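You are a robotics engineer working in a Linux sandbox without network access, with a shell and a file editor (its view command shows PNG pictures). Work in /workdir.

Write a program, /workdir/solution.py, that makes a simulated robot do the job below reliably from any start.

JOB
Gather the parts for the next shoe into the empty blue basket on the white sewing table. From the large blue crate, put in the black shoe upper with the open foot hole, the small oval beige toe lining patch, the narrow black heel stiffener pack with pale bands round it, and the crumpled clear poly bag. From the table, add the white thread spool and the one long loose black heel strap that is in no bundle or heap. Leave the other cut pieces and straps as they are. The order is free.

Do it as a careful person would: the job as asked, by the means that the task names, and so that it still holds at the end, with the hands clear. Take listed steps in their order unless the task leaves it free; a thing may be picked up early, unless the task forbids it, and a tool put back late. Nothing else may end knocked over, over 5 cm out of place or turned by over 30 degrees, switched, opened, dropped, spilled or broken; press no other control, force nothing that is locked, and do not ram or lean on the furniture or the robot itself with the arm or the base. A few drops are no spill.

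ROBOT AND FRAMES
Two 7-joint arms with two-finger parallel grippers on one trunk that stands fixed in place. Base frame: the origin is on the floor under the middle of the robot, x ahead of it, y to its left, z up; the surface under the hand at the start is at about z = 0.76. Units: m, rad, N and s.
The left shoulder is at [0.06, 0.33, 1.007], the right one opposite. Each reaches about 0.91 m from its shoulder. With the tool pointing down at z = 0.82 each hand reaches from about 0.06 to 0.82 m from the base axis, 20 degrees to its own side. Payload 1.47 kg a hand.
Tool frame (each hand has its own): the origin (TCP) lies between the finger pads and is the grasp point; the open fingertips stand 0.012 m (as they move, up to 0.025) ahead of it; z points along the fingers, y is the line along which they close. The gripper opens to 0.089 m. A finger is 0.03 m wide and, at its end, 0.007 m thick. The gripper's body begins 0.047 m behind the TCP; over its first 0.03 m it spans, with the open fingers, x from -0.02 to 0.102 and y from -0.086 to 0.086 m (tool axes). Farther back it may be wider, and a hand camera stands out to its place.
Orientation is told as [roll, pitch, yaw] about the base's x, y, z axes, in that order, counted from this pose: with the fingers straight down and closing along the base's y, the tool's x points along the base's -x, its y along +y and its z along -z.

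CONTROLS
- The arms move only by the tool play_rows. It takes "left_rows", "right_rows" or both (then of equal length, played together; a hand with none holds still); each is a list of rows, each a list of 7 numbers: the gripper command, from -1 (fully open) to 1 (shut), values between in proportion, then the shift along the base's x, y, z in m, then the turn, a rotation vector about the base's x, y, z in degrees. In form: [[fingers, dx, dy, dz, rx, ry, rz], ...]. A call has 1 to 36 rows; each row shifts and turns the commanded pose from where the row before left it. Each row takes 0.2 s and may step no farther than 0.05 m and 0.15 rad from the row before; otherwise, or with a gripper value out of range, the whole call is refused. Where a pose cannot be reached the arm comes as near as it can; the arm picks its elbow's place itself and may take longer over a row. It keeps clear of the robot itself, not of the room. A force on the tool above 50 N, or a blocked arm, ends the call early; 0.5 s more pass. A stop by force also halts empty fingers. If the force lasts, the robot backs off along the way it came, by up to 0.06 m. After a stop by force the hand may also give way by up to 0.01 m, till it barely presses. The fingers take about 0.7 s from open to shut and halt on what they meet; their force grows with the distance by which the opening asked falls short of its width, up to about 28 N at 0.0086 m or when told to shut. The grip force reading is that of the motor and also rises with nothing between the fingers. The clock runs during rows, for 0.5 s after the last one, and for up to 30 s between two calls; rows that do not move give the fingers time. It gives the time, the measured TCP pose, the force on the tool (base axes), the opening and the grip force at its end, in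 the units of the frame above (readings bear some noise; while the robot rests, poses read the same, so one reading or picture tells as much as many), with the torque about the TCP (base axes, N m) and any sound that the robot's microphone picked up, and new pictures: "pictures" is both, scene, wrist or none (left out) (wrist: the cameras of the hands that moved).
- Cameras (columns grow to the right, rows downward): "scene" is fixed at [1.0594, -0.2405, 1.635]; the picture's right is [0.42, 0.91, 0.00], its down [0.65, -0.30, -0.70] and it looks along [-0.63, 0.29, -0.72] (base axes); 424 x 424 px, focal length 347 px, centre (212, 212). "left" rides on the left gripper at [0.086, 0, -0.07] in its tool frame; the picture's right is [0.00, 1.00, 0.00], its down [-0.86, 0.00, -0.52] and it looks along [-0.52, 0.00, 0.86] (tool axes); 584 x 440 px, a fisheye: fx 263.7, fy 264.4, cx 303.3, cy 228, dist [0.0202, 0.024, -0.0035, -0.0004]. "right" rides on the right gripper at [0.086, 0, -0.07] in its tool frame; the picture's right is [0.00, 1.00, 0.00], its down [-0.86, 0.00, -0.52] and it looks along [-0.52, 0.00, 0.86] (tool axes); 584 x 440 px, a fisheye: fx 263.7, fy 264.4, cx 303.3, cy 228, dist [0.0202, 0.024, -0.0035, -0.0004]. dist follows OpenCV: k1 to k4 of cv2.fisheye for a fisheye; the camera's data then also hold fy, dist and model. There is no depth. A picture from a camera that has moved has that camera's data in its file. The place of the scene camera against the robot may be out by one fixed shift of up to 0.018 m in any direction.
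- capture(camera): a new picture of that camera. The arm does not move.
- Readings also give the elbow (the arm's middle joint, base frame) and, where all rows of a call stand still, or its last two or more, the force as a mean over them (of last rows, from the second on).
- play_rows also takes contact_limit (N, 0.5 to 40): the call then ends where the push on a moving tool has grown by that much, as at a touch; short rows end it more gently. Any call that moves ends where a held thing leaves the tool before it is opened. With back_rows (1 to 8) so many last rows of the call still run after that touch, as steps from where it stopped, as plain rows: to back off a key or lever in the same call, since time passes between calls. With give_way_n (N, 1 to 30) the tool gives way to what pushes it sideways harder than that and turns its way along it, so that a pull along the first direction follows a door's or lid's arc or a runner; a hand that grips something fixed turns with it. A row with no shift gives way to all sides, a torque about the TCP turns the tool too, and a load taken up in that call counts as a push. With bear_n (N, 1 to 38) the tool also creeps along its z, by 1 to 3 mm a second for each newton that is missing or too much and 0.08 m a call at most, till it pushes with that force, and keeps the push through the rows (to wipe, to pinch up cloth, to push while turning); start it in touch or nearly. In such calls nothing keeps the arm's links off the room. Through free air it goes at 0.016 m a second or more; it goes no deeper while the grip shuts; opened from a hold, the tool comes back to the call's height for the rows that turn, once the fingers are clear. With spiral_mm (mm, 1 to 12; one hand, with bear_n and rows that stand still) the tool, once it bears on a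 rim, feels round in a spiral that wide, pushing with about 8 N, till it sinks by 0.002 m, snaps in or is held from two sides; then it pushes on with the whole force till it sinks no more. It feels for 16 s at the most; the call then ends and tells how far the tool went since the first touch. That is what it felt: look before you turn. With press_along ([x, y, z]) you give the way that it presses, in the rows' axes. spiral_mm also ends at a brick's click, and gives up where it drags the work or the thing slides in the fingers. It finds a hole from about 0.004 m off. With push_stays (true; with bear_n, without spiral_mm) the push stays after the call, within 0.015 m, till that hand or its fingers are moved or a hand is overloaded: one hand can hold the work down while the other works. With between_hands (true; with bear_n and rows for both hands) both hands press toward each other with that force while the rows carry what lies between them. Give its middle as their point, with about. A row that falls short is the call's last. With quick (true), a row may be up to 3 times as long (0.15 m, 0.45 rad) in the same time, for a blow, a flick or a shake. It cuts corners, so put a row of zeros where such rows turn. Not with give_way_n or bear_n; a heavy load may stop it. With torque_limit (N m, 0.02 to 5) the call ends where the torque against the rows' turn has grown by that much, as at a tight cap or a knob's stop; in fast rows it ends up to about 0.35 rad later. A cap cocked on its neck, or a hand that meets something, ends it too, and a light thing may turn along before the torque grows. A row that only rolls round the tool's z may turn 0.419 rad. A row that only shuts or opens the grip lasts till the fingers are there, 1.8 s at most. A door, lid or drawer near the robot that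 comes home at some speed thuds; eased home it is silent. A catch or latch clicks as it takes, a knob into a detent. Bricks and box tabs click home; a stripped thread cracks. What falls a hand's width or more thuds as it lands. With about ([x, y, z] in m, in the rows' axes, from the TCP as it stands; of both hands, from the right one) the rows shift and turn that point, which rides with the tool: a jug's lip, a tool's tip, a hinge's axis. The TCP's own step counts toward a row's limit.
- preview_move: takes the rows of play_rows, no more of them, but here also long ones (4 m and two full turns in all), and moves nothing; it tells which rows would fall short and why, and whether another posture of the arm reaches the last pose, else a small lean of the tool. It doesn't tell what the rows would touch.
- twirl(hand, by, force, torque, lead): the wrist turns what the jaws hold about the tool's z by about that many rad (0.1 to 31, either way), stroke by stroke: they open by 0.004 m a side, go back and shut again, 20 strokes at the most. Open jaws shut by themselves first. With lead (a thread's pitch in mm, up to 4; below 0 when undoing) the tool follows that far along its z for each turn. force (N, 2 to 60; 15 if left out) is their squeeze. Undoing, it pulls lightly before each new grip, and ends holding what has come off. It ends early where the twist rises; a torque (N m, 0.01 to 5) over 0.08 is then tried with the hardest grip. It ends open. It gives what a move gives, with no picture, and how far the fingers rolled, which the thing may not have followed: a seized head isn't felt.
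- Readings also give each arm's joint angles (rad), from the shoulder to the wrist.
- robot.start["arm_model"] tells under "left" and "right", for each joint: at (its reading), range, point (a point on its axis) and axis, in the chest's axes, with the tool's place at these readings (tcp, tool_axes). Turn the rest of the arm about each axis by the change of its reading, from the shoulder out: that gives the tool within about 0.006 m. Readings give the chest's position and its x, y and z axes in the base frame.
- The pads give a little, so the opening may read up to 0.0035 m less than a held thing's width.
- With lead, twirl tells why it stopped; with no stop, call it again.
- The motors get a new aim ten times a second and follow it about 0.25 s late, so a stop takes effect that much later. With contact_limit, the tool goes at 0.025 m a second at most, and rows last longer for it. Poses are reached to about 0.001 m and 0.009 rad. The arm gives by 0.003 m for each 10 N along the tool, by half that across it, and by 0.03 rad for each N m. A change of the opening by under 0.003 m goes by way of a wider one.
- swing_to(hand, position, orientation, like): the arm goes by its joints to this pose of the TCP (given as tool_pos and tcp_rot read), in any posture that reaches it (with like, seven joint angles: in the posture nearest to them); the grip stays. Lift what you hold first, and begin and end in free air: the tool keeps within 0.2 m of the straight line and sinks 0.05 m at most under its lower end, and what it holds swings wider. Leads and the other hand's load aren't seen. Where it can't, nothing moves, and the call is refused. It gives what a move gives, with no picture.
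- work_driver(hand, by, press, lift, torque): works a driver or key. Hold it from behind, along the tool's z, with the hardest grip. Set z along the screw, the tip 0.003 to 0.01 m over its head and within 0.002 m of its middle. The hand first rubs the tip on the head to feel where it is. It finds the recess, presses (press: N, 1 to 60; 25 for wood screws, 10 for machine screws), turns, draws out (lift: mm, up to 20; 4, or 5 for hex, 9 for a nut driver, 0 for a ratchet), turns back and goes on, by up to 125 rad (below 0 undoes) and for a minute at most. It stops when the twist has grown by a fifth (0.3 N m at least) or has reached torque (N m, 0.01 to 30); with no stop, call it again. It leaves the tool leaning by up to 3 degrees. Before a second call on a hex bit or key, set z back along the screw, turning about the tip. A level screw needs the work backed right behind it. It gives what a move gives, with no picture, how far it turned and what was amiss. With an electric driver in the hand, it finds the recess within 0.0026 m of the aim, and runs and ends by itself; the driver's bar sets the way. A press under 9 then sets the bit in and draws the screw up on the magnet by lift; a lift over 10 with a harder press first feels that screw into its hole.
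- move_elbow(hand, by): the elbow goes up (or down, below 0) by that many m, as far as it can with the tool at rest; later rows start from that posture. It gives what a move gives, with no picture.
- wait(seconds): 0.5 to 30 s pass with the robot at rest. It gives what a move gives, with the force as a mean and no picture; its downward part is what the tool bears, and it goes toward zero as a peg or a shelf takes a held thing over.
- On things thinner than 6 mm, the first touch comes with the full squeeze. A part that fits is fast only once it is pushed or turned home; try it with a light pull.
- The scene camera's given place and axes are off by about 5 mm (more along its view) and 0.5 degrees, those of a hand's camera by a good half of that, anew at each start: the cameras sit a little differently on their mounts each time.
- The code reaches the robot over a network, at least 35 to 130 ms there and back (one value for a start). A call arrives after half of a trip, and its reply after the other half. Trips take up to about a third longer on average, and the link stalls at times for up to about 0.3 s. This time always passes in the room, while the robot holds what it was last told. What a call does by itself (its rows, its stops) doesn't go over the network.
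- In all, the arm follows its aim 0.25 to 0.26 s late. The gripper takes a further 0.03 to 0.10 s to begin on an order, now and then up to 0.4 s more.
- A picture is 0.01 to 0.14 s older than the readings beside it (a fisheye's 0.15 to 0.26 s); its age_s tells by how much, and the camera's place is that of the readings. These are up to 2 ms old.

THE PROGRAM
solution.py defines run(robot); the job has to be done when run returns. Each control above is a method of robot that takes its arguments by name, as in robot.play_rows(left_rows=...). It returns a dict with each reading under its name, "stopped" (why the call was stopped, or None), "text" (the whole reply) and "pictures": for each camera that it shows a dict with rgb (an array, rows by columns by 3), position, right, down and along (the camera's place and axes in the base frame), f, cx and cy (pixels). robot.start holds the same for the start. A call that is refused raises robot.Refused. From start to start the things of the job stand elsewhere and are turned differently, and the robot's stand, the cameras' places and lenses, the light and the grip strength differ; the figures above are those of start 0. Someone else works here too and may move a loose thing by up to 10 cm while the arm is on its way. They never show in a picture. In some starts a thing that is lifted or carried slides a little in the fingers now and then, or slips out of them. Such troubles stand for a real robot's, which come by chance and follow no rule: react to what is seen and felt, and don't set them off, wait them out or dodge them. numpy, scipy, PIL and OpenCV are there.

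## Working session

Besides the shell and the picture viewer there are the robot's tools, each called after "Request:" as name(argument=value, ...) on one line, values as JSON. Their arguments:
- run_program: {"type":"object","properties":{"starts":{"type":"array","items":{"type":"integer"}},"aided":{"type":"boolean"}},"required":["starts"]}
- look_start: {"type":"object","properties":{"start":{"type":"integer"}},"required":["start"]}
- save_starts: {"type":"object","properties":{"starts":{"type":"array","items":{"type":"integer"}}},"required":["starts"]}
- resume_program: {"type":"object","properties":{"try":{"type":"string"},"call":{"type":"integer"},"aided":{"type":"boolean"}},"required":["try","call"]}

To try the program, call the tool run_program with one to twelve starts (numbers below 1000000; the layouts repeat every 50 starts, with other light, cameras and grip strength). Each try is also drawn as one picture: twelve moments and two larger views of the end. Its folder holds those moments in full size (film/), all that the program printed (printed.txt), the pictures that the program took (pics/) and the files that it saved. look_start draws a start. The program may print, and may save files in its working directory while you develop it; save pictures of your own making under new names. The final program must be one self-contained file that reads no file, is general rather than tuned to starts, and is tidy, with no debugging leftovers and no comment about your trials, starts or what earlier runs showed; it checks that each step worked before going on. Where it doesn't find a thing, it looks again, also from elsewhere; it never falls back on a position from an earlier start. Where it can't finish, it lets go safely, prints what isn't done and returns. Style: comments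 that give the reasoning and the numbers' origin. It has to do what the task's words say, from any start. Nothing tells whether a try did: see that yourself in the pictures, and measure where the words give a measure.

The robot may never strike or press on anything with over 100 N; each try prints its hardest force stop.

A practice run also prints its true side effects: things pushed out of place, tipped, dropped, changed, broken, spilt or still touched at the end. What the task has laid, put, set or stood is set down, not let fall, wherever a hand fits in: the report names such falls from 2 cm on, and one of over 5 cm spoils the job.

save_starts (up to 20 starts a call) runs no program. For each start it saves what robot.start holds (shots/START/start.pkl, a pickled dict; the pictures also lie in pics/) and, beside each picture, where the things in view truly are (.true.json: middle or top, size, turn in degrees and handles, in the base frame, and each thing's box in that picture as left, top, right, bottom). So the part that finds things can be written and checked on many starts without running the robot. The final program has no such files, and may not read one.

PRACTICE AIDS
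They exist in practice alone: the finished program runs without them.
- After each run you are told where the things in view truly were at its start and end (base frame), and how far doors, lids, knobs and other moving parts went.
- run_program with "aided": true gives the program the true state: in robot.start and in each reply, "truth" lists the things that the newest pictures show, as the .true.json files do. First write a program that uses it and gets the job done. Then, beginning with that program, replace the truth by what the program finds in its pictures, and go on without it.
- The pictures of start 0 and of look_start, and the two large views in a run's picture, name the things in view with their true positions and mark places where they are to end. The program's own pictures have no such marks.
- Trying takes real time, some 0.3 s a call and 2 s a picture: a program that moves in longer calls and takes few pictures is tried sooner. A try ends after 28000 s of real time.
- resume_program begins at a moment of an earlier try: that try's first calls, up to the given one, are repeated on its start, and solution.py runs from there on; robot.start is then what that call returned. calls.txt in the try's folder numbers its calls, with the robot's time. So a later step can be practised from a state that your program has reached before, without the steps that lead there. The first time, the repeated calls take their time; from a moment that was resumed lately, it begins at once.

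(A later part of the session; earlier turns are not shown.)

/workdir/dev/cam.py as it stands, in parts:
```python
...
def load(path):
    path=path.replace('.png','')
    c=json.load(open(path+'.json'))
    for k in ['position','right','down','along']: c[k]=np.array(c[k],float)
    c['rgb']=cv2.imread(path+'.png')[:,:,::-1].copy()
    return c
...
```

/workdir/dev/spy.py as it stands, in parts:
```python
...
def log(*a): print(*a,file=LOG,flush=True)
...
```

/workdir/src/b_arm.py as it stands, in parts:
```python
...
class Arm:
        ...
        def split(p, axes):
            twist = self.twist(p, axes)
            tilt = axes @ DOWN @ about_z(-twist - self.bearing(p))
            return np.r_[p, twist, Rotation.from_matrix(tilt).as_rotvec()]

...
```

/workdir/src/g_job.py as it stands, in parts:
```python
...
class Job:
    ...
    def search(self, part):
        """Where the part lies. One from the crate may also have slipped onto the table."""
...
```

```bash
cd /workdir && python3 - <<'E'
import re
for r in ('018_start55','019_start56','019_start58','019_start67'):
    print(r);last=None;lab=''
    for l in open(f'runs/{r}/log.txt'):
        if l.startswith('=='): lab=l[3:40].strip()
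        m=re.search(r'^(\d+) \S+ (play|swin) l (\d+).*?\[(.*?)\] \[(.*?)\].* q \[(.*?)\]',l)
        if m:
            q=[float(x) for x in m[6].split()]
            if last and (abs(q[2]-last[2])>0.35 or abs(q[0]-last[0])>1.2) and (abs(q[2])>0.8 or abs(last[2])>0.8): print('  ',m[1],m[2],lab[:32],'| from',lp,last[:3],'to',m[4],q[:3])
            last=q;lp=m[4]
E
python3 - <<'E'
import pickle
s=pickle.load(open('/workdir/shots/0/start.pkl','rb'))
print(s['arm_model']['left']['range'],s['arm_model']['right']['range'])
E
```

```text
018_start55
019_start56
   133 play search search empty poly bag | from 0.3352 0.004  1.0303 [-0.4, -0.9, 0.9] to 0.6482 0.3603 0.997  [-2.2, -0.5, 1.9]
   135 play search search empty poly bag | from 0.6481 0.3601 0.997  [-2.2, -0.5, 1.9] to 0.7285 0.3284 0.8212 [-2.7, -0.8, 2.6]
   147 play search search empty poly bag | from 0.3325 0.0053 1.0309 [-1.8, 0.5, 2.7] to 0.6495 0.3594 0.9964 [-2.3, -0.4, 2.1]
   149 play search search empty poly bag | from 0.649  0.3586 0.9964 [-2.3, -0.4, 2.1] to 0.729  0.3306 0.8269 [-2.7, -0.7, 2.7]
   153 play search search empty poly bag | from 0.7232 0.3151 0.8236 [-2.7, -0.9, 2.5] to 0.7222 0.3235 0.9628 [-2.6, -1.0, 1.9]
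   156 play search search empty poly bag | from 0.7221 0.3285 0.8247 [-2.5, -1.2, 1.9] to 0.725  0.3156 0.9623 [-2.7, -0.9, 2.4]
   170 play look_in_basket check | from 0.3693 0.0272 0.8786 [-1.4, 0.0, 2.1] to 0.3334 0.0037 1.0324 [-1.8, 0.5, 2.7]
019_start58
   73 play search search shoe upper | from 0.327  0.1136 1.0332 [1.2, -0.9, -0.4] to 0.6489 0.4612 0.9973 [2.1, -0.5, -2.0]
   81 play search search shoe upper | from 0.5665 0.5436 0.7443 [1.8, -1.1, -2.0] to 0.3744 0.0695 1.0661 [1.2, -0.3, -0.5]
   90 play search search black heel stiffen | from 0.3301 0.1115 1.0346 [1.1, -0.8, -0.3] to 0.6509 0.4577 0.9975 [0.6, 0.5, -1.1]
   107 play look_in_basket check | from 0.6521 0.3411 0.9578 [0.7, 0.6, -1.0] to 0.3333 0.1124 1.0311 [1.2, -0.8, -0.4]
   109 play search search black heel stiffen | from 0.3334 0.1127 1.0315 [1.2, -0.8, -0.4] to 0.653  0.4584 0.9945 [2.1, -0.6, -2.0]
   120 play look_in_basket check | from 0.645  0.3665 0.9588 [2.3, -0.6, -2.1] to 0.3289 0.1107 1.0331 [1.3, -0.9, -0.5]
   122 play search search black heel stiffen | from 0.329  0.1103 1.0334 [1.3, -0.9, -0.5] to 0.6533 0.4586 1.0013 [2.0, -0.6, -2.0]
   133 play look_in_basket check | from 0.6457 0.3672 0.9613 [2.3, -0.7, -2.0] to 0.3292 0.1151 1.033  [1.3, -0.9, -0.5]
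   135 play search search black heel stiffen | from 0.3294 0.1151 1.0331 [1.3, -0.9, -0.5] to 0.6542 0.4593 0.9972 [2.0, -0.6, -1.9]
   146 play look_in_basket check | from 0.6463 0.3663 0.9605 [2.3, -0.7, -2.0] to 0.3299 0.1108 1.0328 [1.4, -0.9, -0.5]
   148 play search search empty poly bag | from 0.3298 0.1106 1.0327 [1.4, -0.9, -0.5] to 0.652  0.4588 0.9959 [2.0, -0.7, -1.8]
   150 play search search empty poly bag | from 0.6517 0.4588 0.9951 [2.0, -0.7, -1.8] to 0.7274 0.4634 0.8214 [2.4, -0.8, -2.5]
   158 play watch_basket watch | from 0.3187 0.0541 1.0602 [2.7, 0.5, -2.3] to 0.3564 0.0789 0.8517 [2.4, 0.1, -1.8]
   163 play look_in_basket check | from 0.3553 0.0804 0.88   [2.4, 0.3, -1.9] to 0.3308 0.112  1.0306 [2.7, 1.1, -2.4]
   165 play left_outside sweep | from 0.3308 0.1119 1.0305 [2.7, 1.1, -2.4] to 0.6334 0.1186 0.9908 [1.3, 0.8, -1.4]
   179 play search search black heel stiffen | from 0.6512 0.3677 0.7772 [0.6, 1.1, -1.0] to 0.3355 0.1272 0.9467 [2.4, 0.9, -2.0]
   185 play look_in_basket check | from 0.3352 0.126  0.8982 [2.3, 0.9, -1.9] to 0.3304 0.1117 1.0316 [2.7, 1.1, -2.4]
019_start67
   50 play search search shoe upper | from  0.3423 -0.208   1.0328 [1.4, 0.2, -0.4] to 0.6488 0.3553 0.9957 [0.7, 0.4, -0.9]
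   59 play search search shoe upper | from  0.4332 -0.0386  1.0621 [1.7, 0.1, -1.0] to  0.3702 -0.2627  1.0622 [1.4, 0.7, -0.6]
   66 play look_in_basket check | from  0.3694 -0.262   0.8676 [1.4, 0.9, -0.5] to  0.3424 -0.2109  1.0323 [2.1, 0.4, -1.2]
   68 play search search black heel stiffen | from  0.3427 -0.2109  1.0323 [2.1, 0.4, -1.2] to 0.6512 0.3537 0.9953 [2.2, -0.4, -2.1]
   85 play look_in_basket check | from 0.5722 0.1113 0.9611 [2.7, -0.5, -2.1] to  0.342  -0.2081  1.0346 [3.1, -0.7, -1.6]
   100 swin search search black heel stiffen | from  0.4028 -0.1132  1.0013 [3.1, -0.8, -1.6] to 0.4097 0.3451 1.0801 [-0.0, -0.4, 0.0]
[[-3.05433, 3.05433], [-2.02458, 2.05949], [-3.05433, 3.05433], [-0.05236, 3.15905], [-3.05433, 3.05433], [-1.65806, 3.10669], [-3.05433, 3.05433]] [[-3.05433, 3.05433], [-2.02458, 2.05949], [-3.05433, 3.05433], [-0.05236, 3.15905], [-3.05433, 3.05433], [-1.65806, 3.10669], [-3.05433, 3.05433]]
```

```bash
cd /workdir && ls && wc -l src/*.py && cat mk.sh && cat src/a_head.py src/b_arm.py
```

```text
dev
mk.sh
mk0.sh
pics
runs
shots
solution.py
src
start0
viz
   75 src/a_head.py
  186 src/b_arm.py
  115 src/c_room.py
  157 src/d1_pictures.py
   47 src/d2_furniture.py
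  172 src/d3_finders.py
   59 src/e_parts.py
  102 src/f_plan.py
  264 src/g_job.py
 1177 total
cat src/a_head.py src/b_arm.py src/c_room.py src/d*.py src/e_parts.py src/f_plan.py src/g_job.py dev/spy.py $1 > solution.py
"""Gather the six parts for the next shoe into the blue basket on the sewing table.

Each part goes through the same steps: find it with a hand camera, choose an arm, a grip and
a place in the basket that leave the hand clear of the walls, look once more from just above
it, take it, set it down by touch, and check in a picture that it lies in the basket. One arm
works at a time; the other stands aside and watches the basket, which is light and may move.

Lengths are in m, angles in rad, places in the robot's base frame. The sizes of the parts and
the furniture are measured ones; where they stand is always taken from the pictures.
"""
from dataclasses import dataclass

import cv2
import numpy as np
from scipy import ndimage, optimize
from scipy.spatial.transform import Rotation

TABLE_Z = 0.76
BASKET_FLOOR_Z, BASKET_RIM_Z = 0.765, 0.867
BASKET_FLOOR, BASKET_MOUTH, BASKET_RIM = (0.1375, 0.0975), (0.165, 0.125), (0.183, 0.143)  # half sizes
CRATE_FLOOR_Z, CRATE_RIM_Z = 0.659, 0.722  # its floor is the top of the boards stacked in it
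CRATE_SIZE = (0.78, 0.568)
CRATE_WALL = 0.037  # width of the crate's rim
RED_TOP_Z = 0.825  # the red basket that leans over the crate's far end

RIGHT_SIDE = np.array([0.45, -0.15]), 0.35  # middle and reach of the search for the basket
TRAVEL_Z = 0.96  # an empty hand's fingertips pass 0.07 over the basket's rim
SWING_Z = 1.0  # a swing by the joints may sink 0.05
OPEN = 0.089
DEG = np.pi / 180
UP = np.array([0.0, 0.0, 1.0])
DOWN = np.diag([-1.0, 1.0, -1.0])  # tool axes at roll = pitch = yaw = 0


class Setback(Exception):
    """A step did not work; the part is looked for again."""


class Lost(Setback):
    """The part is nowhere to be seen."""


def heading(angle):
    """Level unit vector(s) at this angle from the base's x."""
    return np.stack([np.cos(angle), np.sin(angle)], -1)


def with_z(xy, z):
    xy = np.asarray(xy, float)
    return np.concatenate([xy, np.broadcast_to(z, xy.shape[:-1])[..., None]], -1)


def steps(limit, step):
    """From -limit to limit."""
    return np.arange(-limit, limit + step / 2, step)


def rotation(vector):
    return Rotation.from_rotvec(vector).as_matrix()


def about_z(angle):
    return rotation(np.multiply.outer(angle, UP))


def placed(uv, centre, angle):
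    """Level points of a thing's own axes in the base frame."""
    return centre + np.asarray(uv) @ about_z(angle)[:2, :2].T


def tool_axes(yaw, pitch=0.0):
    """Fingers down; a positive pitch swings their tips toward the side of the hand's camera."""
    return about_z(yaw) @ rotation(np.multiply.outer(pitch, [0.0, 1.0, 0.0])) @ DOWN


# ---------------------------------------------------------------------------------- the arms

def fingertip(gap):
    """How far the fingertips stand ahead of the TCP; measured by touching the table."""
    return float(np.interp(gap, [0, 0.02, 0.04, 0.06, OPEN], [0.0244, 0.0255, 0.024, 0.021, 0.0144]))


def hand_points(gap):
    """Points on the outside of the hand, in tool axes."""
    def box(xs, ys, zs):
        return np.stack(np.meshgrid(xs, ys, zs), -1).reshape(-1, 3)

    def both(y):
        return [-y, y]

    # The fingertips are meant to touch what the part lies on, so their last 0.015 is left out.
    knuckle = np.interp(gap, [0, 0.04, OPEN], [0.052, 0.072, 0.086])
    behind = np.interp(gap, [0, 0.04, OPEN], [0.04, 0.047, 0.06])
    return np.vstack([
        box(both(0.015), both(gap / 2 + 0.008), [fingertip(gap) - 0.015]),
        box(both(0.015), both(gap / 2 + 0.022), [-0.015]),
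        box(both(0.018), both(knuckle - 0.012), [0.015 - behind]),
        box(both(0.018), both(knuckle), [-behind]),
        box([-0.02, 0.033], [-0.052, 0, 0.052], [-0.047, -0.1]),  # body
        box([0.071, 0.104], both(0.017), [-0.052, -0.09]),  # camera
        box([-0.057], both(0.022), [-0.078, -0.115]),  # connector box opposite the camera
        box(both(0.04), both(0.04), [-0.15, -0.2])])  # wrist


class Arm:
    """One arm. Rows count from the commanded pose, so that is what p and axes hold."""

    # From arm_model: joint 6 lies 0.247 behind the TCP and 0.076 beside the tool's axis, and
    # at most 0.649 from the shoulder. The last 0.014 is spared: a straight elbow is slow.
    WRIST_BACK, WRIST_ASIDE, STRETCH = 0.247, 0.076, 0.635
    # Joint 7 ends 5 degrees short of where the camera points at the arm's own shoulder.
    TWIST_MARGIN = 18 * DEG

    def __init__(self, robot, name):
        self.robot, self.name = robot, name
        self.side = 1 if name == "left" else -1
        self.shoulder = np.add(robot.start["chest position"], robot.start["arm_model"][name]["point"][0])
        self.camera = Camera()
        self.reply = robot.start
        self.fingers = -1.0
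        self.settled = False  # whether the arm is in the posture that the figures above assume
        self.take_measured_pose()

    def call(self, control, **arguments):
        try:
            self.reply = control(**arguments)
        except self.robot.Refused as refusal:
            raise Setback(refusal) from refusal

    def reading(self, what):
        return self.reply[f"{self.name}_{what}"]

    def take_measured_pose(self):
        self.p = np.array(self.reading("tool_pos"), float)
        self.axes = Rotation.from_euler("xyz", self.reading("tcp_rot")).as_matrix() @ DOWN

    def bearing(self, p):
        return np.arctan2(p[..., 1] - self.shoulder[1], p[..., 0] - self.shoulder[0])

    def twist(self, p, axes):
        """The hand's yaw counted from the stop of joint 7: 0 to 2 pi."""
        turn = axes @ DOWN
        yaw = np.arctan2(turn[..., 1, 0] - turn[..., 0, 1], turn[..., 0, 0] + turn[..., 1, 1])
        return (yaw - self.bearing(p)) % (2 * np.pi)

    def can_twist(self, p, axes):
        return np.abs(self.twist(p, axes) - np.pi) < np.pi - self.TWIST_MARGIN

    def can_stretch(self, p, axes):
        z = axes[..., 2]
        wrist = p - self.WRIST_BACK * z - self.shoulder
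        along = (wrist * z).sum(-1)
        across = np.linalg.norm(wrist - along[..., None] * z, axis=-1)
        return np.hypot(across - self.WRIST_ASIDE, along) <= self.STRETCH

    def leaned(self, p, axes):
        """The axes with the fingers swung outward just enough to reach p, and by how much."""
        hinge = with_z(heading(self.bearing(p) - np.pi / 2), 0.0)
        lean = np.zeros(p.shape[:-1])
        new = axes
        for _ in range(25):
            short = ~self.can_stretch(p, new)
            if not short.any():
                break
            lean = lean + short * 2 * DEG
            new = rotation(hinge * lean[..., None]) @ axes
        return new, lean

    def play(self, rows, **options):
        """Play rows. True if they were ended by a touch that was asked for, or while pressing;
        other stops are setbacks."""
        for first in range(0, len(rows), 36):
            part = np.array(rows[first:first + 36], float)
            self.call(self.robot.play_rows, **{f"{self.name}_rows": part.tolist()}, **options)
            stopped = self.reply["stopped"]
            short = "out of reach" in self.reply["text"]
            if stopped or short or "bear_n" in options:
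                self.take_measured_pose()
            else:
                for row in part:
                    self.p = self.p + row[1:4]
                    self.axes = rotation(row[4:] * DEG) @ self.axes
            if stopped and ("contact_limit" in options or "bear_n" in options):
                return True
            if stopped or short:
                self.settled = self.settled and not short
                raise Setback(stopped or "a pose was out of reach")
        return False

    def rows_through(self, poses, step):
        """Rows along straight lines. The hand turns the way round that spares joint 7's stop."""
        def split(p, axes):
            twist = self.twist(p, axes)
            tilt = axes @ DOWN @ about_z(-twist - self.bearing(p))
            return np.r_[p, twist, Rotation.from_matrix(tilt).as_rotvec()]

        rows, p, axes = [], self.p, self.axes
        for goal in poses:
            start, end = split(p, axes), split(*goal)
            change = end - start
            turn = abs(change[3] + self.bearing(end) - self.bearing(start)) + np.linalg.norm(change[4:])
            count = int(np.ceil(max(np.linalg.norm(change[:3]) / step, turn / 0.12) - 1e-3))
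            for state in np.linspace(start, end, count + 1)[1:]:
                new = rotation(state[4:]) @ tool_axes(state[3] + self.bearing(state))
                turned = Rotation.from_matrix(new @ axes.T).as_rotvec()
                rows.append([self.fingers, *(state[:3] - p), *(turned / DEG)])
                p, axes = state[:3], new
        return rows

    def move(self, *poses, step=0.04):
        """Go through these (position, axes), leaning where the arm is too short for them."""
        self.play(self.rows_through([(p, self.leaned(p, axes)[0]) for p, axes in poses], step))

    def travel(self, p, axes, height=TRAVEL_Z):
        """Up to a safe height, across, and down to the pose."""
        if not self.settled:
            self.swing(with_z(p[:2], max(p[2], SWING_Z)), axes)
        self.move((with_z(self.p[:2], max(self.p[2], height)), self.axes),
                  (with_z(p[:2], max(p[2], height)), axes), (p, axes))

    def swing(self, p, axes):
        """Go by the joints, by way of a pose near the trunk: a wide arc meets the sewing machine."""
        if self.p[2] < SWING_Z - 0.005:
            self.move((with_z(self.p[:2], SWING_Z), self.axes))
        if abs(self.bearing(p) - self.bearing(self.p)) > 30 * DEG:
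            far = max(p, self.p, key=lambda q: np.linalg.norm((q - self.shoulder)[:2]))
            near = with_z(self.shoulder[:2] + 0.35 * heading(self.bearing(far)), SWING_Z + 0.08)
            if np.linalg.norm((far - self.shoulder)[:2]) > 0.45:
                self.swing_once(near, tool_axes(self.bearing(near) + np.pi))
        self.swing_once(p, axes)

    def swing_once(self, p, axes):
        """It ends in the elbow-up posture, in which the arm lies in one upright plane."""
        axes = self.leaned(p, axes)[0]
        like = [-self.side * self.bearing(p), 0.3, 0.0, 1.7, 0.0, 1.2, self.twist(p, axes) - np.pi]
        self.call(self.robot.swing_to, hand=self.name, position=p.tolist(), like=[float(q) for q in like],
                  orientation=Rotation.from_matrix(axes @ DOWN).as_euler("xyz").tolist())
        self.take_measured_pose()
        if self.reply["stopped"]:
            raise Setback(self.reply["stopped"])
        self.p, self.axes, self.settled = p, axes, True

    def lower(self, z, limit):
        """Go straight down, slowly, to this height or till the hand feels limit N."""
        goal = with_z(self.p[:2], z)
        return self.play(self.rows_through([(goal, self.axes)], 0.005), contact_limit=limit)

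    def set_gap(self, gap):
        """The fingers go there during the next rows."""
        self.fingers = 1 - 2 * gap / OPEN

    def grip(self, gap, rows=1, **options):
        self.set_gap(gap)
        return self.play([[self.fingers, 0, 0, 0, 0, 0, 0]] * rows, **options)

    def look(self):
        """A picture at rest: a fisheye's is up to 0.26 s old and the arm follows 0.26 s late."""
        self.play([[self.fingers, 0, 0, 0, 0, 0, 0]], pictures="wrist")
        return self.camera.picture(self.reply["pictures"][self.name])
```

```bash
cd /workdir && cat src/c_room.py src/e_parts.py src/f_plan.py
```

```text
# ---------------------------------------------------------------------------------- the room

class Basket:
    def __init__(self, centre, angle):
        self.centre, self.angle = np.array(centre, float), angle

    def to_base(self, uv):
        """From the basket's own axes (u along it, v across it)."""
        return placed(uv, self.centre, self.angle)

    def to_own(self, xy):
        return (np.asarray(xy) - self.centre) @ about_z(self.angle)[:2, :2]

    def outside(self, xy, half, radius=0.03):
        """Distance outside a rounded rectangle of this half size; negative inside it."""
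        over = np.abs(self.to_own(xy)) - half + radius
        return np.linalg.norm(np.maximum(over, 0), axis=-1) + np.minimum(over.max(-1), 0) - radius


class Crate:
    """Known by the outer corner of its rim that is nearest to the robot and the table."""

    def __init__(self, corner, angle):
        self.corner, self.angle = np.array(corner, float), angle

    def to_base(self, uv):
        return placed(uv, self.corner, self.angle)

    def to_own(self, xy):
        return (np.asarray(xy) - self.corner) @ about_z(self.angle)[:2, :2]

    def inside(self, xy):
        """Distance inside the rim's outer edge."""
        own = self.to_own(xy)
        return np.minimum(own, CRATE_SIZE - own).min(-1)

    def by_machine(self, xy):
        """The table runs along the crate. The hands keep out of its far corner, under the sewing machine."""
        own = self.to_own(xy)
        return (own[..., 0] > 0.2) & (own[..., 1] < -0.4)


class Room:
    """What stands in the hand's way, as a map of heights."""
    CELL, ORIGIN, SHAPE = 0.004, np.array([0.0, -0.8]), (280, 450)
    LEVELS = np.arange(0.665, 0.88, 0.005)

    def __init__(self, basket, crate, red):
        self.basket, self.crate = basket, crate
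        cells = self.ORIGIN + self.CELL * np.moveaxis(np.indices(self.SHAPE), 0, -1)
        height = np.full(self.SHAPE, TABLE_Z)
        inside = crate.inside(cells)
        height[inside > -0.02] = CRATE_RIM_Z
        height[inside > CRATE_WALL] = CRATE_FLOOR_Z
        under_red = np.zeros(self.SHAPE, np.uint8)
        if len(red):
            cv2.fillConvexPoly(under_red, cv2.convexHull(self.cell(red)[:, ::-1].astype(np.int32)), 1)
        height[under_red > 0] = RED_TOP_Z
        flare = np.interp(basket.outside(cells, BASKET_FLOOR), [0, BASKET_MOUTH[0] - BASKET_FLOOR[0]],
                          [BASKET_FLOOR_Z, BASKET_RIM_Z])
        under_blue = basket.outside(cells, BASKET_RIM) < 0
        height = np.where(under_blue, flare, height)
        self.free = np.array([self.distances(height > z + 1e-6) for z in self.LEVELS])
        self.open_sky = self.distances(under_blue | (under_red > 0))

    def cell(self, xy):
        return np.round((xy - self.ORIGIN) / self.CELL).astype(int).clip(0, np.array(self.SHAPE) - 1)

    def distances(self, taken):
        return cv2.distanceTransform((~taken).astype(np.uint8), cv2.DIST_L2, 5).clip(0, 100) * self.CELL

    def from_rims(self, xy):
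        """Level distance to the nearest place that has a basket's rim over it."""
        cell = self.cell(xy)
        return self.open_sky[cell[..., 0], cell[..., 1]]

    def clearance(self, points):
        """Level distance from each point to whatever reaches up to its height."""
        cell = self.cell(points[..., :2])
        level = (np.searchsorted(self.LEVELS, points[..., 2] - 0.002) - 1).clip(0)
        return self.free[level, cell[..., 0], cell[..., 1]]

    def hand_clearance(self, arm, p, axes, gap):
        """The least clearance of the hand on its way straight down to each of these poses."""
        points, least = hand_points(gap), np.inf
        for rise in (0.0, 0.04, 0.08):
            above = p + rise * UP
            turned = np.einsum("nij,kj->nki", arm.leaned(above, axes)[0], points)
            least = np.minimum(least, self.clearance(above[:, None] + turned).min(-1))
        return least


@dataclass
class Seen:
    """Where a part lies: a box standing on the height base."""
    centre: np.ndarray
    angle: float
    length: float
    width: float
    base: float
    top: float
    bed: object = None  # the Seen of the other part that it lies on, if any

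    def to_base(self, uv):
        return placed(uv, self.centre, self.angle)

    def covers(self, xy):
        own = (xy - self.centre) @ about_z(self.angle)[:2, :2]
        return (np.abs(own) <= (self.length / 2, self.width / 2)).all(-1)

    def outline(self):
        grid = np.stack(np.meshgrid(np.linspace(-0.5, 0.5, 7), [-0.5, 0, 0.5]), -1).reshape(-1, 2)
        return self.to_base(grid * (self.length, self.width))


# --------------------------------------------------------------------------------- the parts

@dataclass
class Pinch:
    """One way to grip a part."""
    gap: float  # opening of the fingers on the way down
    along: float = 0.0  # place on the part, from its middle
    across: float = 0.0
    turn: float = None  # of the hand from closing across the part; None if any will do
    lean: float = 0.0  # how far the hand may lean
    cost: float = 0.0
    step: float = 0.0  # how much lower the finger nearer to the part's end has to stand


@dataclass
class Part:
    name: str
    find: callable
    in_crate: bool  # where the job says that it lies
    tone: str
    area: float  # m² of that tone that it adds to the basket, at the least: a third of its own
    pinches: list
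    tip: float  # how far the part may be tipped when it is set down
    depth: float  # of the TCP below a solid part's top; 0 for a soft part, pinched on its bed
    press: float  # N with which the fingertips bear on that bed while they shut
    spot: tuple  # place in the basket: toward the spool's end, toward the pack's side
    bed: float = 0.0  # height of what lies there already


# The basket's floor is 0.275 x 0.195. The pack (0.19 x 0.066) and the spool share one long
# side and the upper (0.21 x 0.095) takes the other, with the flat parts under it and the bag
# on it, so that nothing reaches the rim. The spool may stand on the strap and the patch lies
# on the pack, which gives the order.
SPOOL = Part("white thread spool", find_spool, False, "pale", 0.0005,
             [Pinch(0.075, lean=32 * DEG)], 2 * DEG, 0.02, 0, (0.1, 0.042))
# Fingers that shut along the strap raise a loop that lies deep between the pads. Shutting
# across it they hold only its edges, but need less room beside the basket.
STRAP = Part("long loose heel strap", find_strap, False, "black", 0.0005,
             [Pinch(0.06, u, turn=90 * DEG) for u in steps(0.04, 0.01)]
             + [Pinch(0.035, u, turn=0, lean=16 * DEG, cost=6) for u in steps(0.06, 0.01)],
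             24 * DEG, 0, 4, (-0.01, -0.04))
# The patch (0.116 long) is as wide as the pack under it, so only its ends offer an edge. One
# fingertip stands 0.007 beyond an end and pushes it; the other pins the patch, which buckles.
PATCH = Part("toe lining patch", find_patch, True, "beige", 0.002,
             [Pinch(0.07, s * 0.03, turn=90 * DEG, step=0.0015) for s in (-1, 1)]
             + [Pinch(0.085, turn=0, lean=16 * DEG, cost=6)],
             30 * DEG, 0, 7, (0.0, -0.04))
# One finger goes into the foot hole; the wall beside it runs 14 degrees off the upper's axis.
UPPER = Part("shoe upper", find_upper, True, "black", 0.005,
             [Pinch(0.055, -0.018, s * 0.035, s * 14 * DEG, 16 * DEG) for s in (-1, 1)],
             24 * DEG, 0, 2, (-0.005, -0.048))
PACK = Part("black heel stiffener pack", find_pack, True, "black", 0.005,
            [Pinch(OPEN, turn=0, lean=16 * DEG)], 10 * DEG, 0.003, 0, (-0.035, 0.042))
BAG = Part("empty poly bag", find_bag, True, "pale", 0.002,
           [Pinch(0.07, u, v, lean=32 * DEG) for u in steps(0.045, 0.015) for v in steps(0.03, 0.015)],
           30 * DEG, 0, 2, (-0.04, -0.04), 0.025)
PARTS = (SPOOL, STRAP, PATCH, UPPER, PACK, BAG)


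# ---------------------------------------------------------------------------------- planning

MARGIN = 0.006  # a plan keeps the hand this far from the walls: their places are known to 0.004


@dataclass
class Pose:
    p: np.ndarray
    axes: np.ndarray
    gap: float
    cost: float = 0.0


def crowding(clearance, margin=MARGIN):
    """Cost of passing this near to a wall."""
    return np.where(clearance <= margin, np.inf, 4 * (1 - np.minimum(clearance, 0.026) / 0.026) ** 2)


def grips(arm, part, pinch, seen, room):
    """The poses in which this arm can take the part with this pinch."""
    if part is BAG and (abs(pinch.along) > seen.length / 3 or abs(pinch.across) > seen.width / 3):
        return []  # it is crumpled smaller than that
    yaws = np.arange(0, 360, 20) * DEG if pinch.turn is None else seen.angle + pinch.turn + np.array([0, np.pi])
    yaw, pitch = (grid.ravel() for grid in np.meshgrid(yaws, steps(pinch.lean, 8 * DEG).round(6)))
    xy = seen.to_base((pinch.along, pinch.across))
    axes = tool_axes(yaw, pitch)
    roll = np.sign(axes[:, :2, 1] @ (xy - seen.centre)) * pinch.step / pinch.gap
    axes = axes @ rotation(np.multiply.outer(roll, [1.0, 0.0, 0.0]))
    # A soft part is met by the fingertips; when they lean, by their lower corners.
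    contact = np.stack([-0.015 * np.sign(pitch), 0 * pitch, 0 * pitch + fingertip(pinch.gap)], -1)
    if part.depth:
        p = np.tile(with_z(xy, seen.top - part.depth), (len(axes), 1))
    else:
        p = with_z(xy, seen.base) - np.einsum("nij,nj->ni", axes, contact)
    good = arm.can_stretch(p + 0.02 * UP, axes) & arm.can_twist(p, axes)
    if seen.bed:
        for side in (-1, 1):  # both fingertips need their footing on it
            good &= seen.bed.covers(xy + side * (pinch.gap / 2 + 0.01) * axes[:, :2, 1])
    if not good.any():
        return []
    p, axes, pitch = p[good], axes[good], pitch[good]
    cost = pinch.cost + (pitch / (16 * DEG)) ** 2 + (np.hypot(pinch.along, pinch.across) / 0.04) ** 2
    cost += 0.1 * np.abs(arm.twist(p, axes) - np.pi)
    # The pack may stand so near a wall that the fingers have to draw it off first.
    cost += crowding(room.hand_clearance(arm, p + (0.02 * UP if part is PACK else 0), axes, pinch.gap))
    return [Pose(p[i], axes[i], pinch.gap, cost[i]) for i in np.flatnonzero(np.isfinite(cost))]


def release_gap(part, seen, grip):
    """Opening that frees the part and still fits between the basket's walls."""
    return min(seen.width + 0.014 if part.depth else 0.06, grip.gap)


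def best_place(arm, part, seen, grip, room, margin=MARGIN):
    """The pose in which the part, held like this, lies at its spot in the basket, or None."""
    # The pack's side is the one nearer to the left arm, which alone reaches into the crate
    # and cannot tip the pack much; the spool's end is the farther one for the same reason.
    basket = room.basket
    lengthwise = np.array([-1, 1]) * np.sign(basket.to_own((0.06, 0.33)))
    round_part = part.pinches[0].turn is None
    turns = np.arange(0, 360, 20) * DEG if round_part else basket.angle - seen.angle + np.array([0, np.pi])
    options = np.array([(du, dv, turn) for du in steps(0.012, 0.012) for dv in steps(0.016, 0.008) for turn in turns])
    spot = np.multiply(part.spot, lengthwise) + options[:, :2]
    turn = about_z(options[:, 2])
    held = grip.p - with_z(seen.centre, seen.base)
    p = with_z(basket.to_base(spot), BASKET_FLOOR_Z + part.bed) + turn @ held
    axes, lean = arm.leaned(p + 0.02 * UP, turn @ grip.axes)
    cost = (lean / max(part.tip, 10 * DEG)) ** 2 + (np.hypot(*options[:, :2].T) / 0.012) ** 2
    cost += 0.1 * np.abs(arm.twist(p, axes) - arm.twist(grip.p, grip.axes))
    gap = release_gap(part, seen, grip)
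    cost += crowding(room.hand_clearance(arm, p, axes, gap), margin)
    cost[(lean > part.tip + 1e-6) | ~arm.can_twist(p, axes)] = np.inf
    best = np.argmin(cost)
    return Pose(p[best], axes[best], gap, cost[best]) if np.isfinite(cost[best]) else None


def best_grip(arms, part, seen, room):
    """(arm, grip) that serves best for both taking and placing. The first arm is preferred."""
    best, least = None, np.inf
    for extra, arm in enumerate(arms):
        options = [grip for pinch in part.pinches for grip in grips(arm, part, pinch, seen, room)]
        for grip in sorted(options, key=lambda grip: grip.cost)[:60]:
            if extra + grip.cost >= least:
                break
            place = best_place(arm, part, seen, grip, room)
            if place and extra + grip.cost + place.cost < least:
                best, least = (arm, grip), extra + grip.cost + place.cost
    if best is None:
        raise Setback("no arm can take it from there to the basket")
    return best


def way_out(seen, room):
    """The shortest level shift that draws the part from under the rim of either basket."""
    for distance in np.arange(0, 0.13, 0.01):
        shifts = distance * heading(np.arange(0, 360, 15) * DEG)
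        clear = room.from_rims(seen.outline() + shifts[:, None]).min(-1)
        if clear.max() > 0.006:
            return with_z(shifts[np.argmax(clear)], 0.0)
    return np.zeros(3)
```

```bash
cd /workdir && cat src/g_job.py
```

```text
# ----------------------------------------------------------------------------------- the job

def viewpoint(camera, target):
    """Tool pose that puts the hand's camera at this place with the target in clear view."""
    sight = np.subtract(target, camera)
    # The camera looks 31 degrees off the fingers' way; aiming 8 degrees short of that puts
    # the target above the part of the picture that the fingers hide.
    axes = tool_axes(np.arctan2(sight[1], sight[0]), 23 * DEG - np.arctan2(np.hypot(*sight[:2]), -sight[2]))
    return camera - axes @ (0.086, 0, -0.07), axes


def alike(p, axes, other_p, other_axes):
    """Whether two poses are within 0.03 and 25 degrees of each other."""
    return np.linalg.norm(p - other_p) < 0.03 and np.trace(axes @ other_axes.T) > 1 + 2 * np.cos(25 * DEG)


class Job:
    # Places of the camera and of what it looks at, in the crate's axes; the first sees the most.
    OVER_CRATE = [((0.31, 0.19), (0.23, 0.19)), ((0.2, 0.0), (0.31, 0.14)), ((0.2, 0.42), (0.25, 0.28))]
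    OVER_TABLE = [((0.29, -0.15), (0.21, -0.15)), ((0.08, 0.0), (0.02, -0.14)), ((0.13, -0.36), (0.09, -0.31))]

    def __init__(self, robot):
        self.robot = robot
        self.left = Arm(robot, "left")
        self.worker, self.watcher = self.left, Arm(robot, "right")
        self.basket = self.crate = self.red = self.contents = None
        self.taken_at = None  # the pose in which the part now in the hand was gripped
        self.done = {}

    def room(self):
        return Room(self.basket, self.crate, self.red)

    def stand_aside(self, arm):
        """Out of the other arm's way, with the whole basket in view."""
        y = arm.side * max(0.45, arm.side * self.basket.centre[1] + 0.42)
        arm.swing(*viewpoint(np.array([0.3, y, 1.25]), with_z(self.basket.centre, BASKET_RIM_Z)))
        arm.settled = False  # rows from this close to the shoulder would swivel the elbow

    def employ(self, arm):
        if arm is not self.worker:
            self.stand_aside(self.worker)
            self.worker, self.watcher = self.watcher, self.worker

    def look(self, camera, target, height=1.08):
        self.worker.set_gap(OPEN)
        self.worker.travel(*viewpoint(with_z(camera, height), with_z(target, CRATE_RIM_Z)))
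        return self.worker.look()

    def survey(self):
        """Find the basket on the right and the crate on the left."""
        pictures = [arm.camera.picture(self.robot.start["pictures"][arm.name]) for arm in (self.worker, self.watcher)]
        self.basket = max((find_basket(picture, *RIGHT_SIDE) for picture in pictures), key=lambda fit: fit[1])[0]
        self.stand_aside(self.watcher)
        self.look_in_basket()
        for y in (0.38, 0.25, 0.5):
            picture = self.look((0.72, y), (0.64, y))
            self.crate, score = find_crate(picture, np.array([0.8, y + 0.07]))
            DEBUG["crate"] = score
            if score > 0.2:  # a good fit gives 0.33: its far half is out of view
                self.red = find_red(picture, self.crate)
                return
        raise Setback("the crate was not found")

    def look_in_basket(self):
        """Take the basket's place and contents from straight above it."""
        for _ in range(3):
            over = self.basket.centre
            picture = self.look(over + 0.01 * heading(self.worker.bearing(over)), over, 1.13)
            self.basket, score = find_basket(picture, over, 0.13)
            DEBUG["basket"] = score
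            if score < 0.35:
                self.basket = find_basket(self.watcher.look(), *RIGHT_SIDE)[0]
            elif np.linalg.norm(self.basket.centre - over) < 0.035:
                self.contents = basket_contents(picture, self.basket)
                return
        raise Setback("the basket was not found")

    def watch_basket(self):
        """From aside the basket's place is known to 0.018 only, so lesser moves don't count."""
        basket, score = find_basket(self.watcher.look(), self.basket.centre, 0.13)
        DEBUG["watch"] = score
        moved = (np.linalg.norm(basket.centre - self.basket.centre) > 0.022
                 or abs(np.sin(basket.angle - self.basket.angle)) > 0.15)
        if moved and score > 0.3:
            self.basket = basket

    def outlook(self, place):
        """A picture from one of the listed places, and the place and reach of what it shows."""
        if place in self.OVER_CRATE:
            self.employ(self.left)
        camera, target = self.crate.to_base(place)
        return self.look(camera, target), self.room(), target, 0.42

    def search(self, part):
        """Where the part lies. One from the crate may also have slipped onto the table."""
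        both = [place for pair in zip(self.OVER_CRATE, self.OVER_TABLE) for place in pair]
        for place in both if part.in_crate else self.OVER_TABLE:
            seen = part.find(*self.outlook(place))
            if seen:
                return seen
        raise Lost("it was not found")

    def plan(self, part, seen):
        return best_grip((self.worker, self.watcher), part, seen, self.room())

    def approach(self, part):
        """Bring a hand over the part. It may have been moved meanwhile, so look from there."""
        seen, still = self.search(part), False
        arm, grip = self.plan(part, seen)
        for _ in range(4):
            self.employ(arm)
            arm.set_gap(OPEN)
            arm.travel(with_z(grip.p[:2], seen.top + 0.11), grip.axes)
            close = part.find(arm.look(), self.room(), seen.centre, 0.24)
            if not close and still:  # seen twice in the same place, and only hidden from here
                return seen, grip
            earlier, seen = seen, close or self.search(part)
            still = np.linalg.norm(seen.centre - earlier.centre) < 0.02
            arm, grip = self.plan(part, seen)
            if arm is self.worker and alike(with_z(grip.p[:2], seen.top + 0.11), grip.axes, arm.p, arm.axes):
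                return seen, grip
        raise Setback("it was not where it had been seen")

    def take(self, part, seen, grip):
        arm = self.worker
        arm.set_gap(grip.gap)
        # Fast to 0.015 over the part's top, then by feel.
        ready = with_z(grip.p[:2], max(seen.top + fingertip(grip.gap), grip.p[2]) + 0.015)
        arm.move((with_z(grip.p[:2], arm.p[2]), grip.axes), (ready, grip.axes), step=0.025)
        if part is PACK:
            self.draw_off_wall(seen)
        if part.depth:
            # Less than 0.01 of the pads on the part is too little to carry it by.
            if arm.lower(grip.p[2], 4) and arm.p[2] - fingertip(seen.width) > seen.top - 0.01:
                raise Setback("a finger met something on the way down")
            arm.grip(0)
            across = arm.axes[:2, 1]
            seen.centre = seen.centre + across * ((arm.p[:2] - seen.centre) @ across)  # the pads centre it
        else:
            arm.lower(grip.p[2] - 0.015, 3)
            for _ in range(3):  # a fold that slides out between the pads ends the call early
                if not arm.grip(0, rows=6, bear_n=part.press):
                    break
        self.check_hold(part)
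        self.taken_at = Pose(arm.p, arm.axes, grip.gap)
        lifted = arm.p + 0.02 * UP
        out = lifted + way_out(seen, self.room())
        arm.move((lifted, arm.axes), (out, arm.axes), (out + 0.04 * UP, arm.axes), step=0.015)
        self.check_hold(part)

    def draw_off_wall(self, seen):
        """The gap between pack and crate takes a fingertip (0.007) but no whole finger (0.014)."""
        arm = self.worker
        across = heading(seen.angle + np.pi / 2)
        space = [self.crate.inside(seen.centre + s * across * seen.width / 2) - CRATE_WALL for s in (-1, 1)]
        if self.crate.inside(seen.centre) < 0 or min(space) > 0.025:
            return
        away = with_z(across if space[0] < space[1] else -across, 0.0)
        # The fingertip starts 0.006 off the pack, where a miss puts it on the crate's rounded
        # rim and not on the pack. Bearing down lightly, it slides into the gap and widens it.
        arm.move((arm.p + away * (OPEN / 2 - seen.width / 2 - 0.006), arm.axes))
        arm.lower(seen.top, 3)
        arm.play([[arm.fingers, *(away * 0.0006), 0, 0, 0]] * 32, bear_n=3)

    def check_hold(self, part):
        # Empty fingers shut to 0.0003; the thinnest hold, the upper's wall, reads 0.0013.
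        if self.worker.reading("finger_gap") < (0.02 if part.depth else 0.0007):
            raise Setback("the fingers are empty")

    def put(self, part, seen):
        arm, grip = self.worker, self.taken_at
        # A soft part may hang straight down from the pinch, and even a strap can shove the basket.
        hang = grip.p[2] - seen.base
        if not part.depth:
            hang += np.linalg.norm(seen.outline() - grip.p[:2], axis=-1).max()
        height = BASKET_RIM_Z + hang + 0.025
        for looked in (False, True):
            place = best_place(arm, part, seen, grip, self.room(), 0.0)
            if place is None:
                raise Setback("its place in the basket is out of reach")
            # Coming down from over the part's middle lays a hanging end out behind the hand.
            middle = place.axes @ grip.axes.T @ with_z(seen.centre - grip.p[:2], 0.0)
            entry = place.p[:2] + (middle[:2] if part in (STRAP, BAG) else 0)
            arm.travel(with_z(entry, height), place.axes, height)
            self.check_hold(part)
            if not looked:
                self.watch_basket()
        arm.move((with_z(entry, place.p[2] + max(hang - 0.045, 0.06)), place.axes),
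                 (place.p + 0.035 * UP, place.axes), step=0.025)
        self.set_down(part, place.p[2], place.gap)

    def set_down(self, part, z, gap):
        """Lower till the part rests, let go, and draw the fingers out slowly."""
        arm = self.worker
        arm.lower(z - 0.015, 2 if part is SPOOL else 4)  # a soft part's hanging ends push back a little
        self.check_hold(part)
        if not part.depth:
            arm.move((arm.p + 0.003 * UP, arm.axes))  # so that the opening fingers drag nothing
        arm.grip(gap, rows=4)
        self.taken_at = None
        arm.move((arm.p + 0.04 * UP, arm.axes), (arm.p + 0.075 * UP, arm.axes), step=0.015)

    def recover(self, part):
        """End with an empty hand in free air; a part still held goes back where it lay."""
        arm, grip = self.worker, self.taken_at
        try:
            self.check_hold(part)
            if grip:
                settled, arm.settled = arm.settled, True  # no swing with a load
                arm.travel(grip.p + 0.03 * UP, grip.axes, SWING_Z + 0.05)
                self.set_down(part, grip.p[2], grip.gap)
                arm.settled = settled
        except Setback:
            pass
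        self.taken_at = None
        arm.grip(part.pinches[0].gap)
        arm.move((with_z(arm.p[:2], max(arm.p[2], TRAVEL_Z)), arm.axes), step=0.025)

    def fetch(self, part):
        seen, grip = self.approach(part)
        self.take(part, seen, grip)
        self.put(part, seen)

    def gather(self, part):
        """True once the basket shows the part. One that slips may fall into it, so look after every try."""
        before, setback = self.contents, None
        for _ in range(4):
            setback = tried(part.name, self.fetch, part)
            if setback:
                tried(part.name, self.recover, part)
            if not tried(part.name, self.look_in_basket) and self.contents[part.tone] - before[part.tone] > part.area:
                return True
            if isinstance(setback, Lost):
                break
        return False

    def left_outside(self):
        """The parts that a last look finds in the crate or on the table."""
        looks = [self.outlook(places[0]) for places in (self.OVER_TABLE, self.OVER_CRATE)]
        return [part for part in PARTS if any(part.find(*look) for look in looks)]

    def do(self):
        self.survey()
        for part in PARTS:
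            self.done[part.name] = self.gather(part)
        for part in self.left_outside():
            self.done[part.name] = self.gather(part)


def tried(what, step, *arguments):
    """Run the step; gives its setback, if it had one."""
    try:
        step(*arguments)
    except Setback as setback:
        print(f"{what}: {setback}")
        return setback
    return None


def run(robot):
    job = Job(robot)
    tried("the job", job.do)
    missing = [part.name for part in PARTS if not job.done.get(part.name)]
    print("Not seen in the basket: " + ", ".join(missing) if missing else "All six parts are in the basket.")
```

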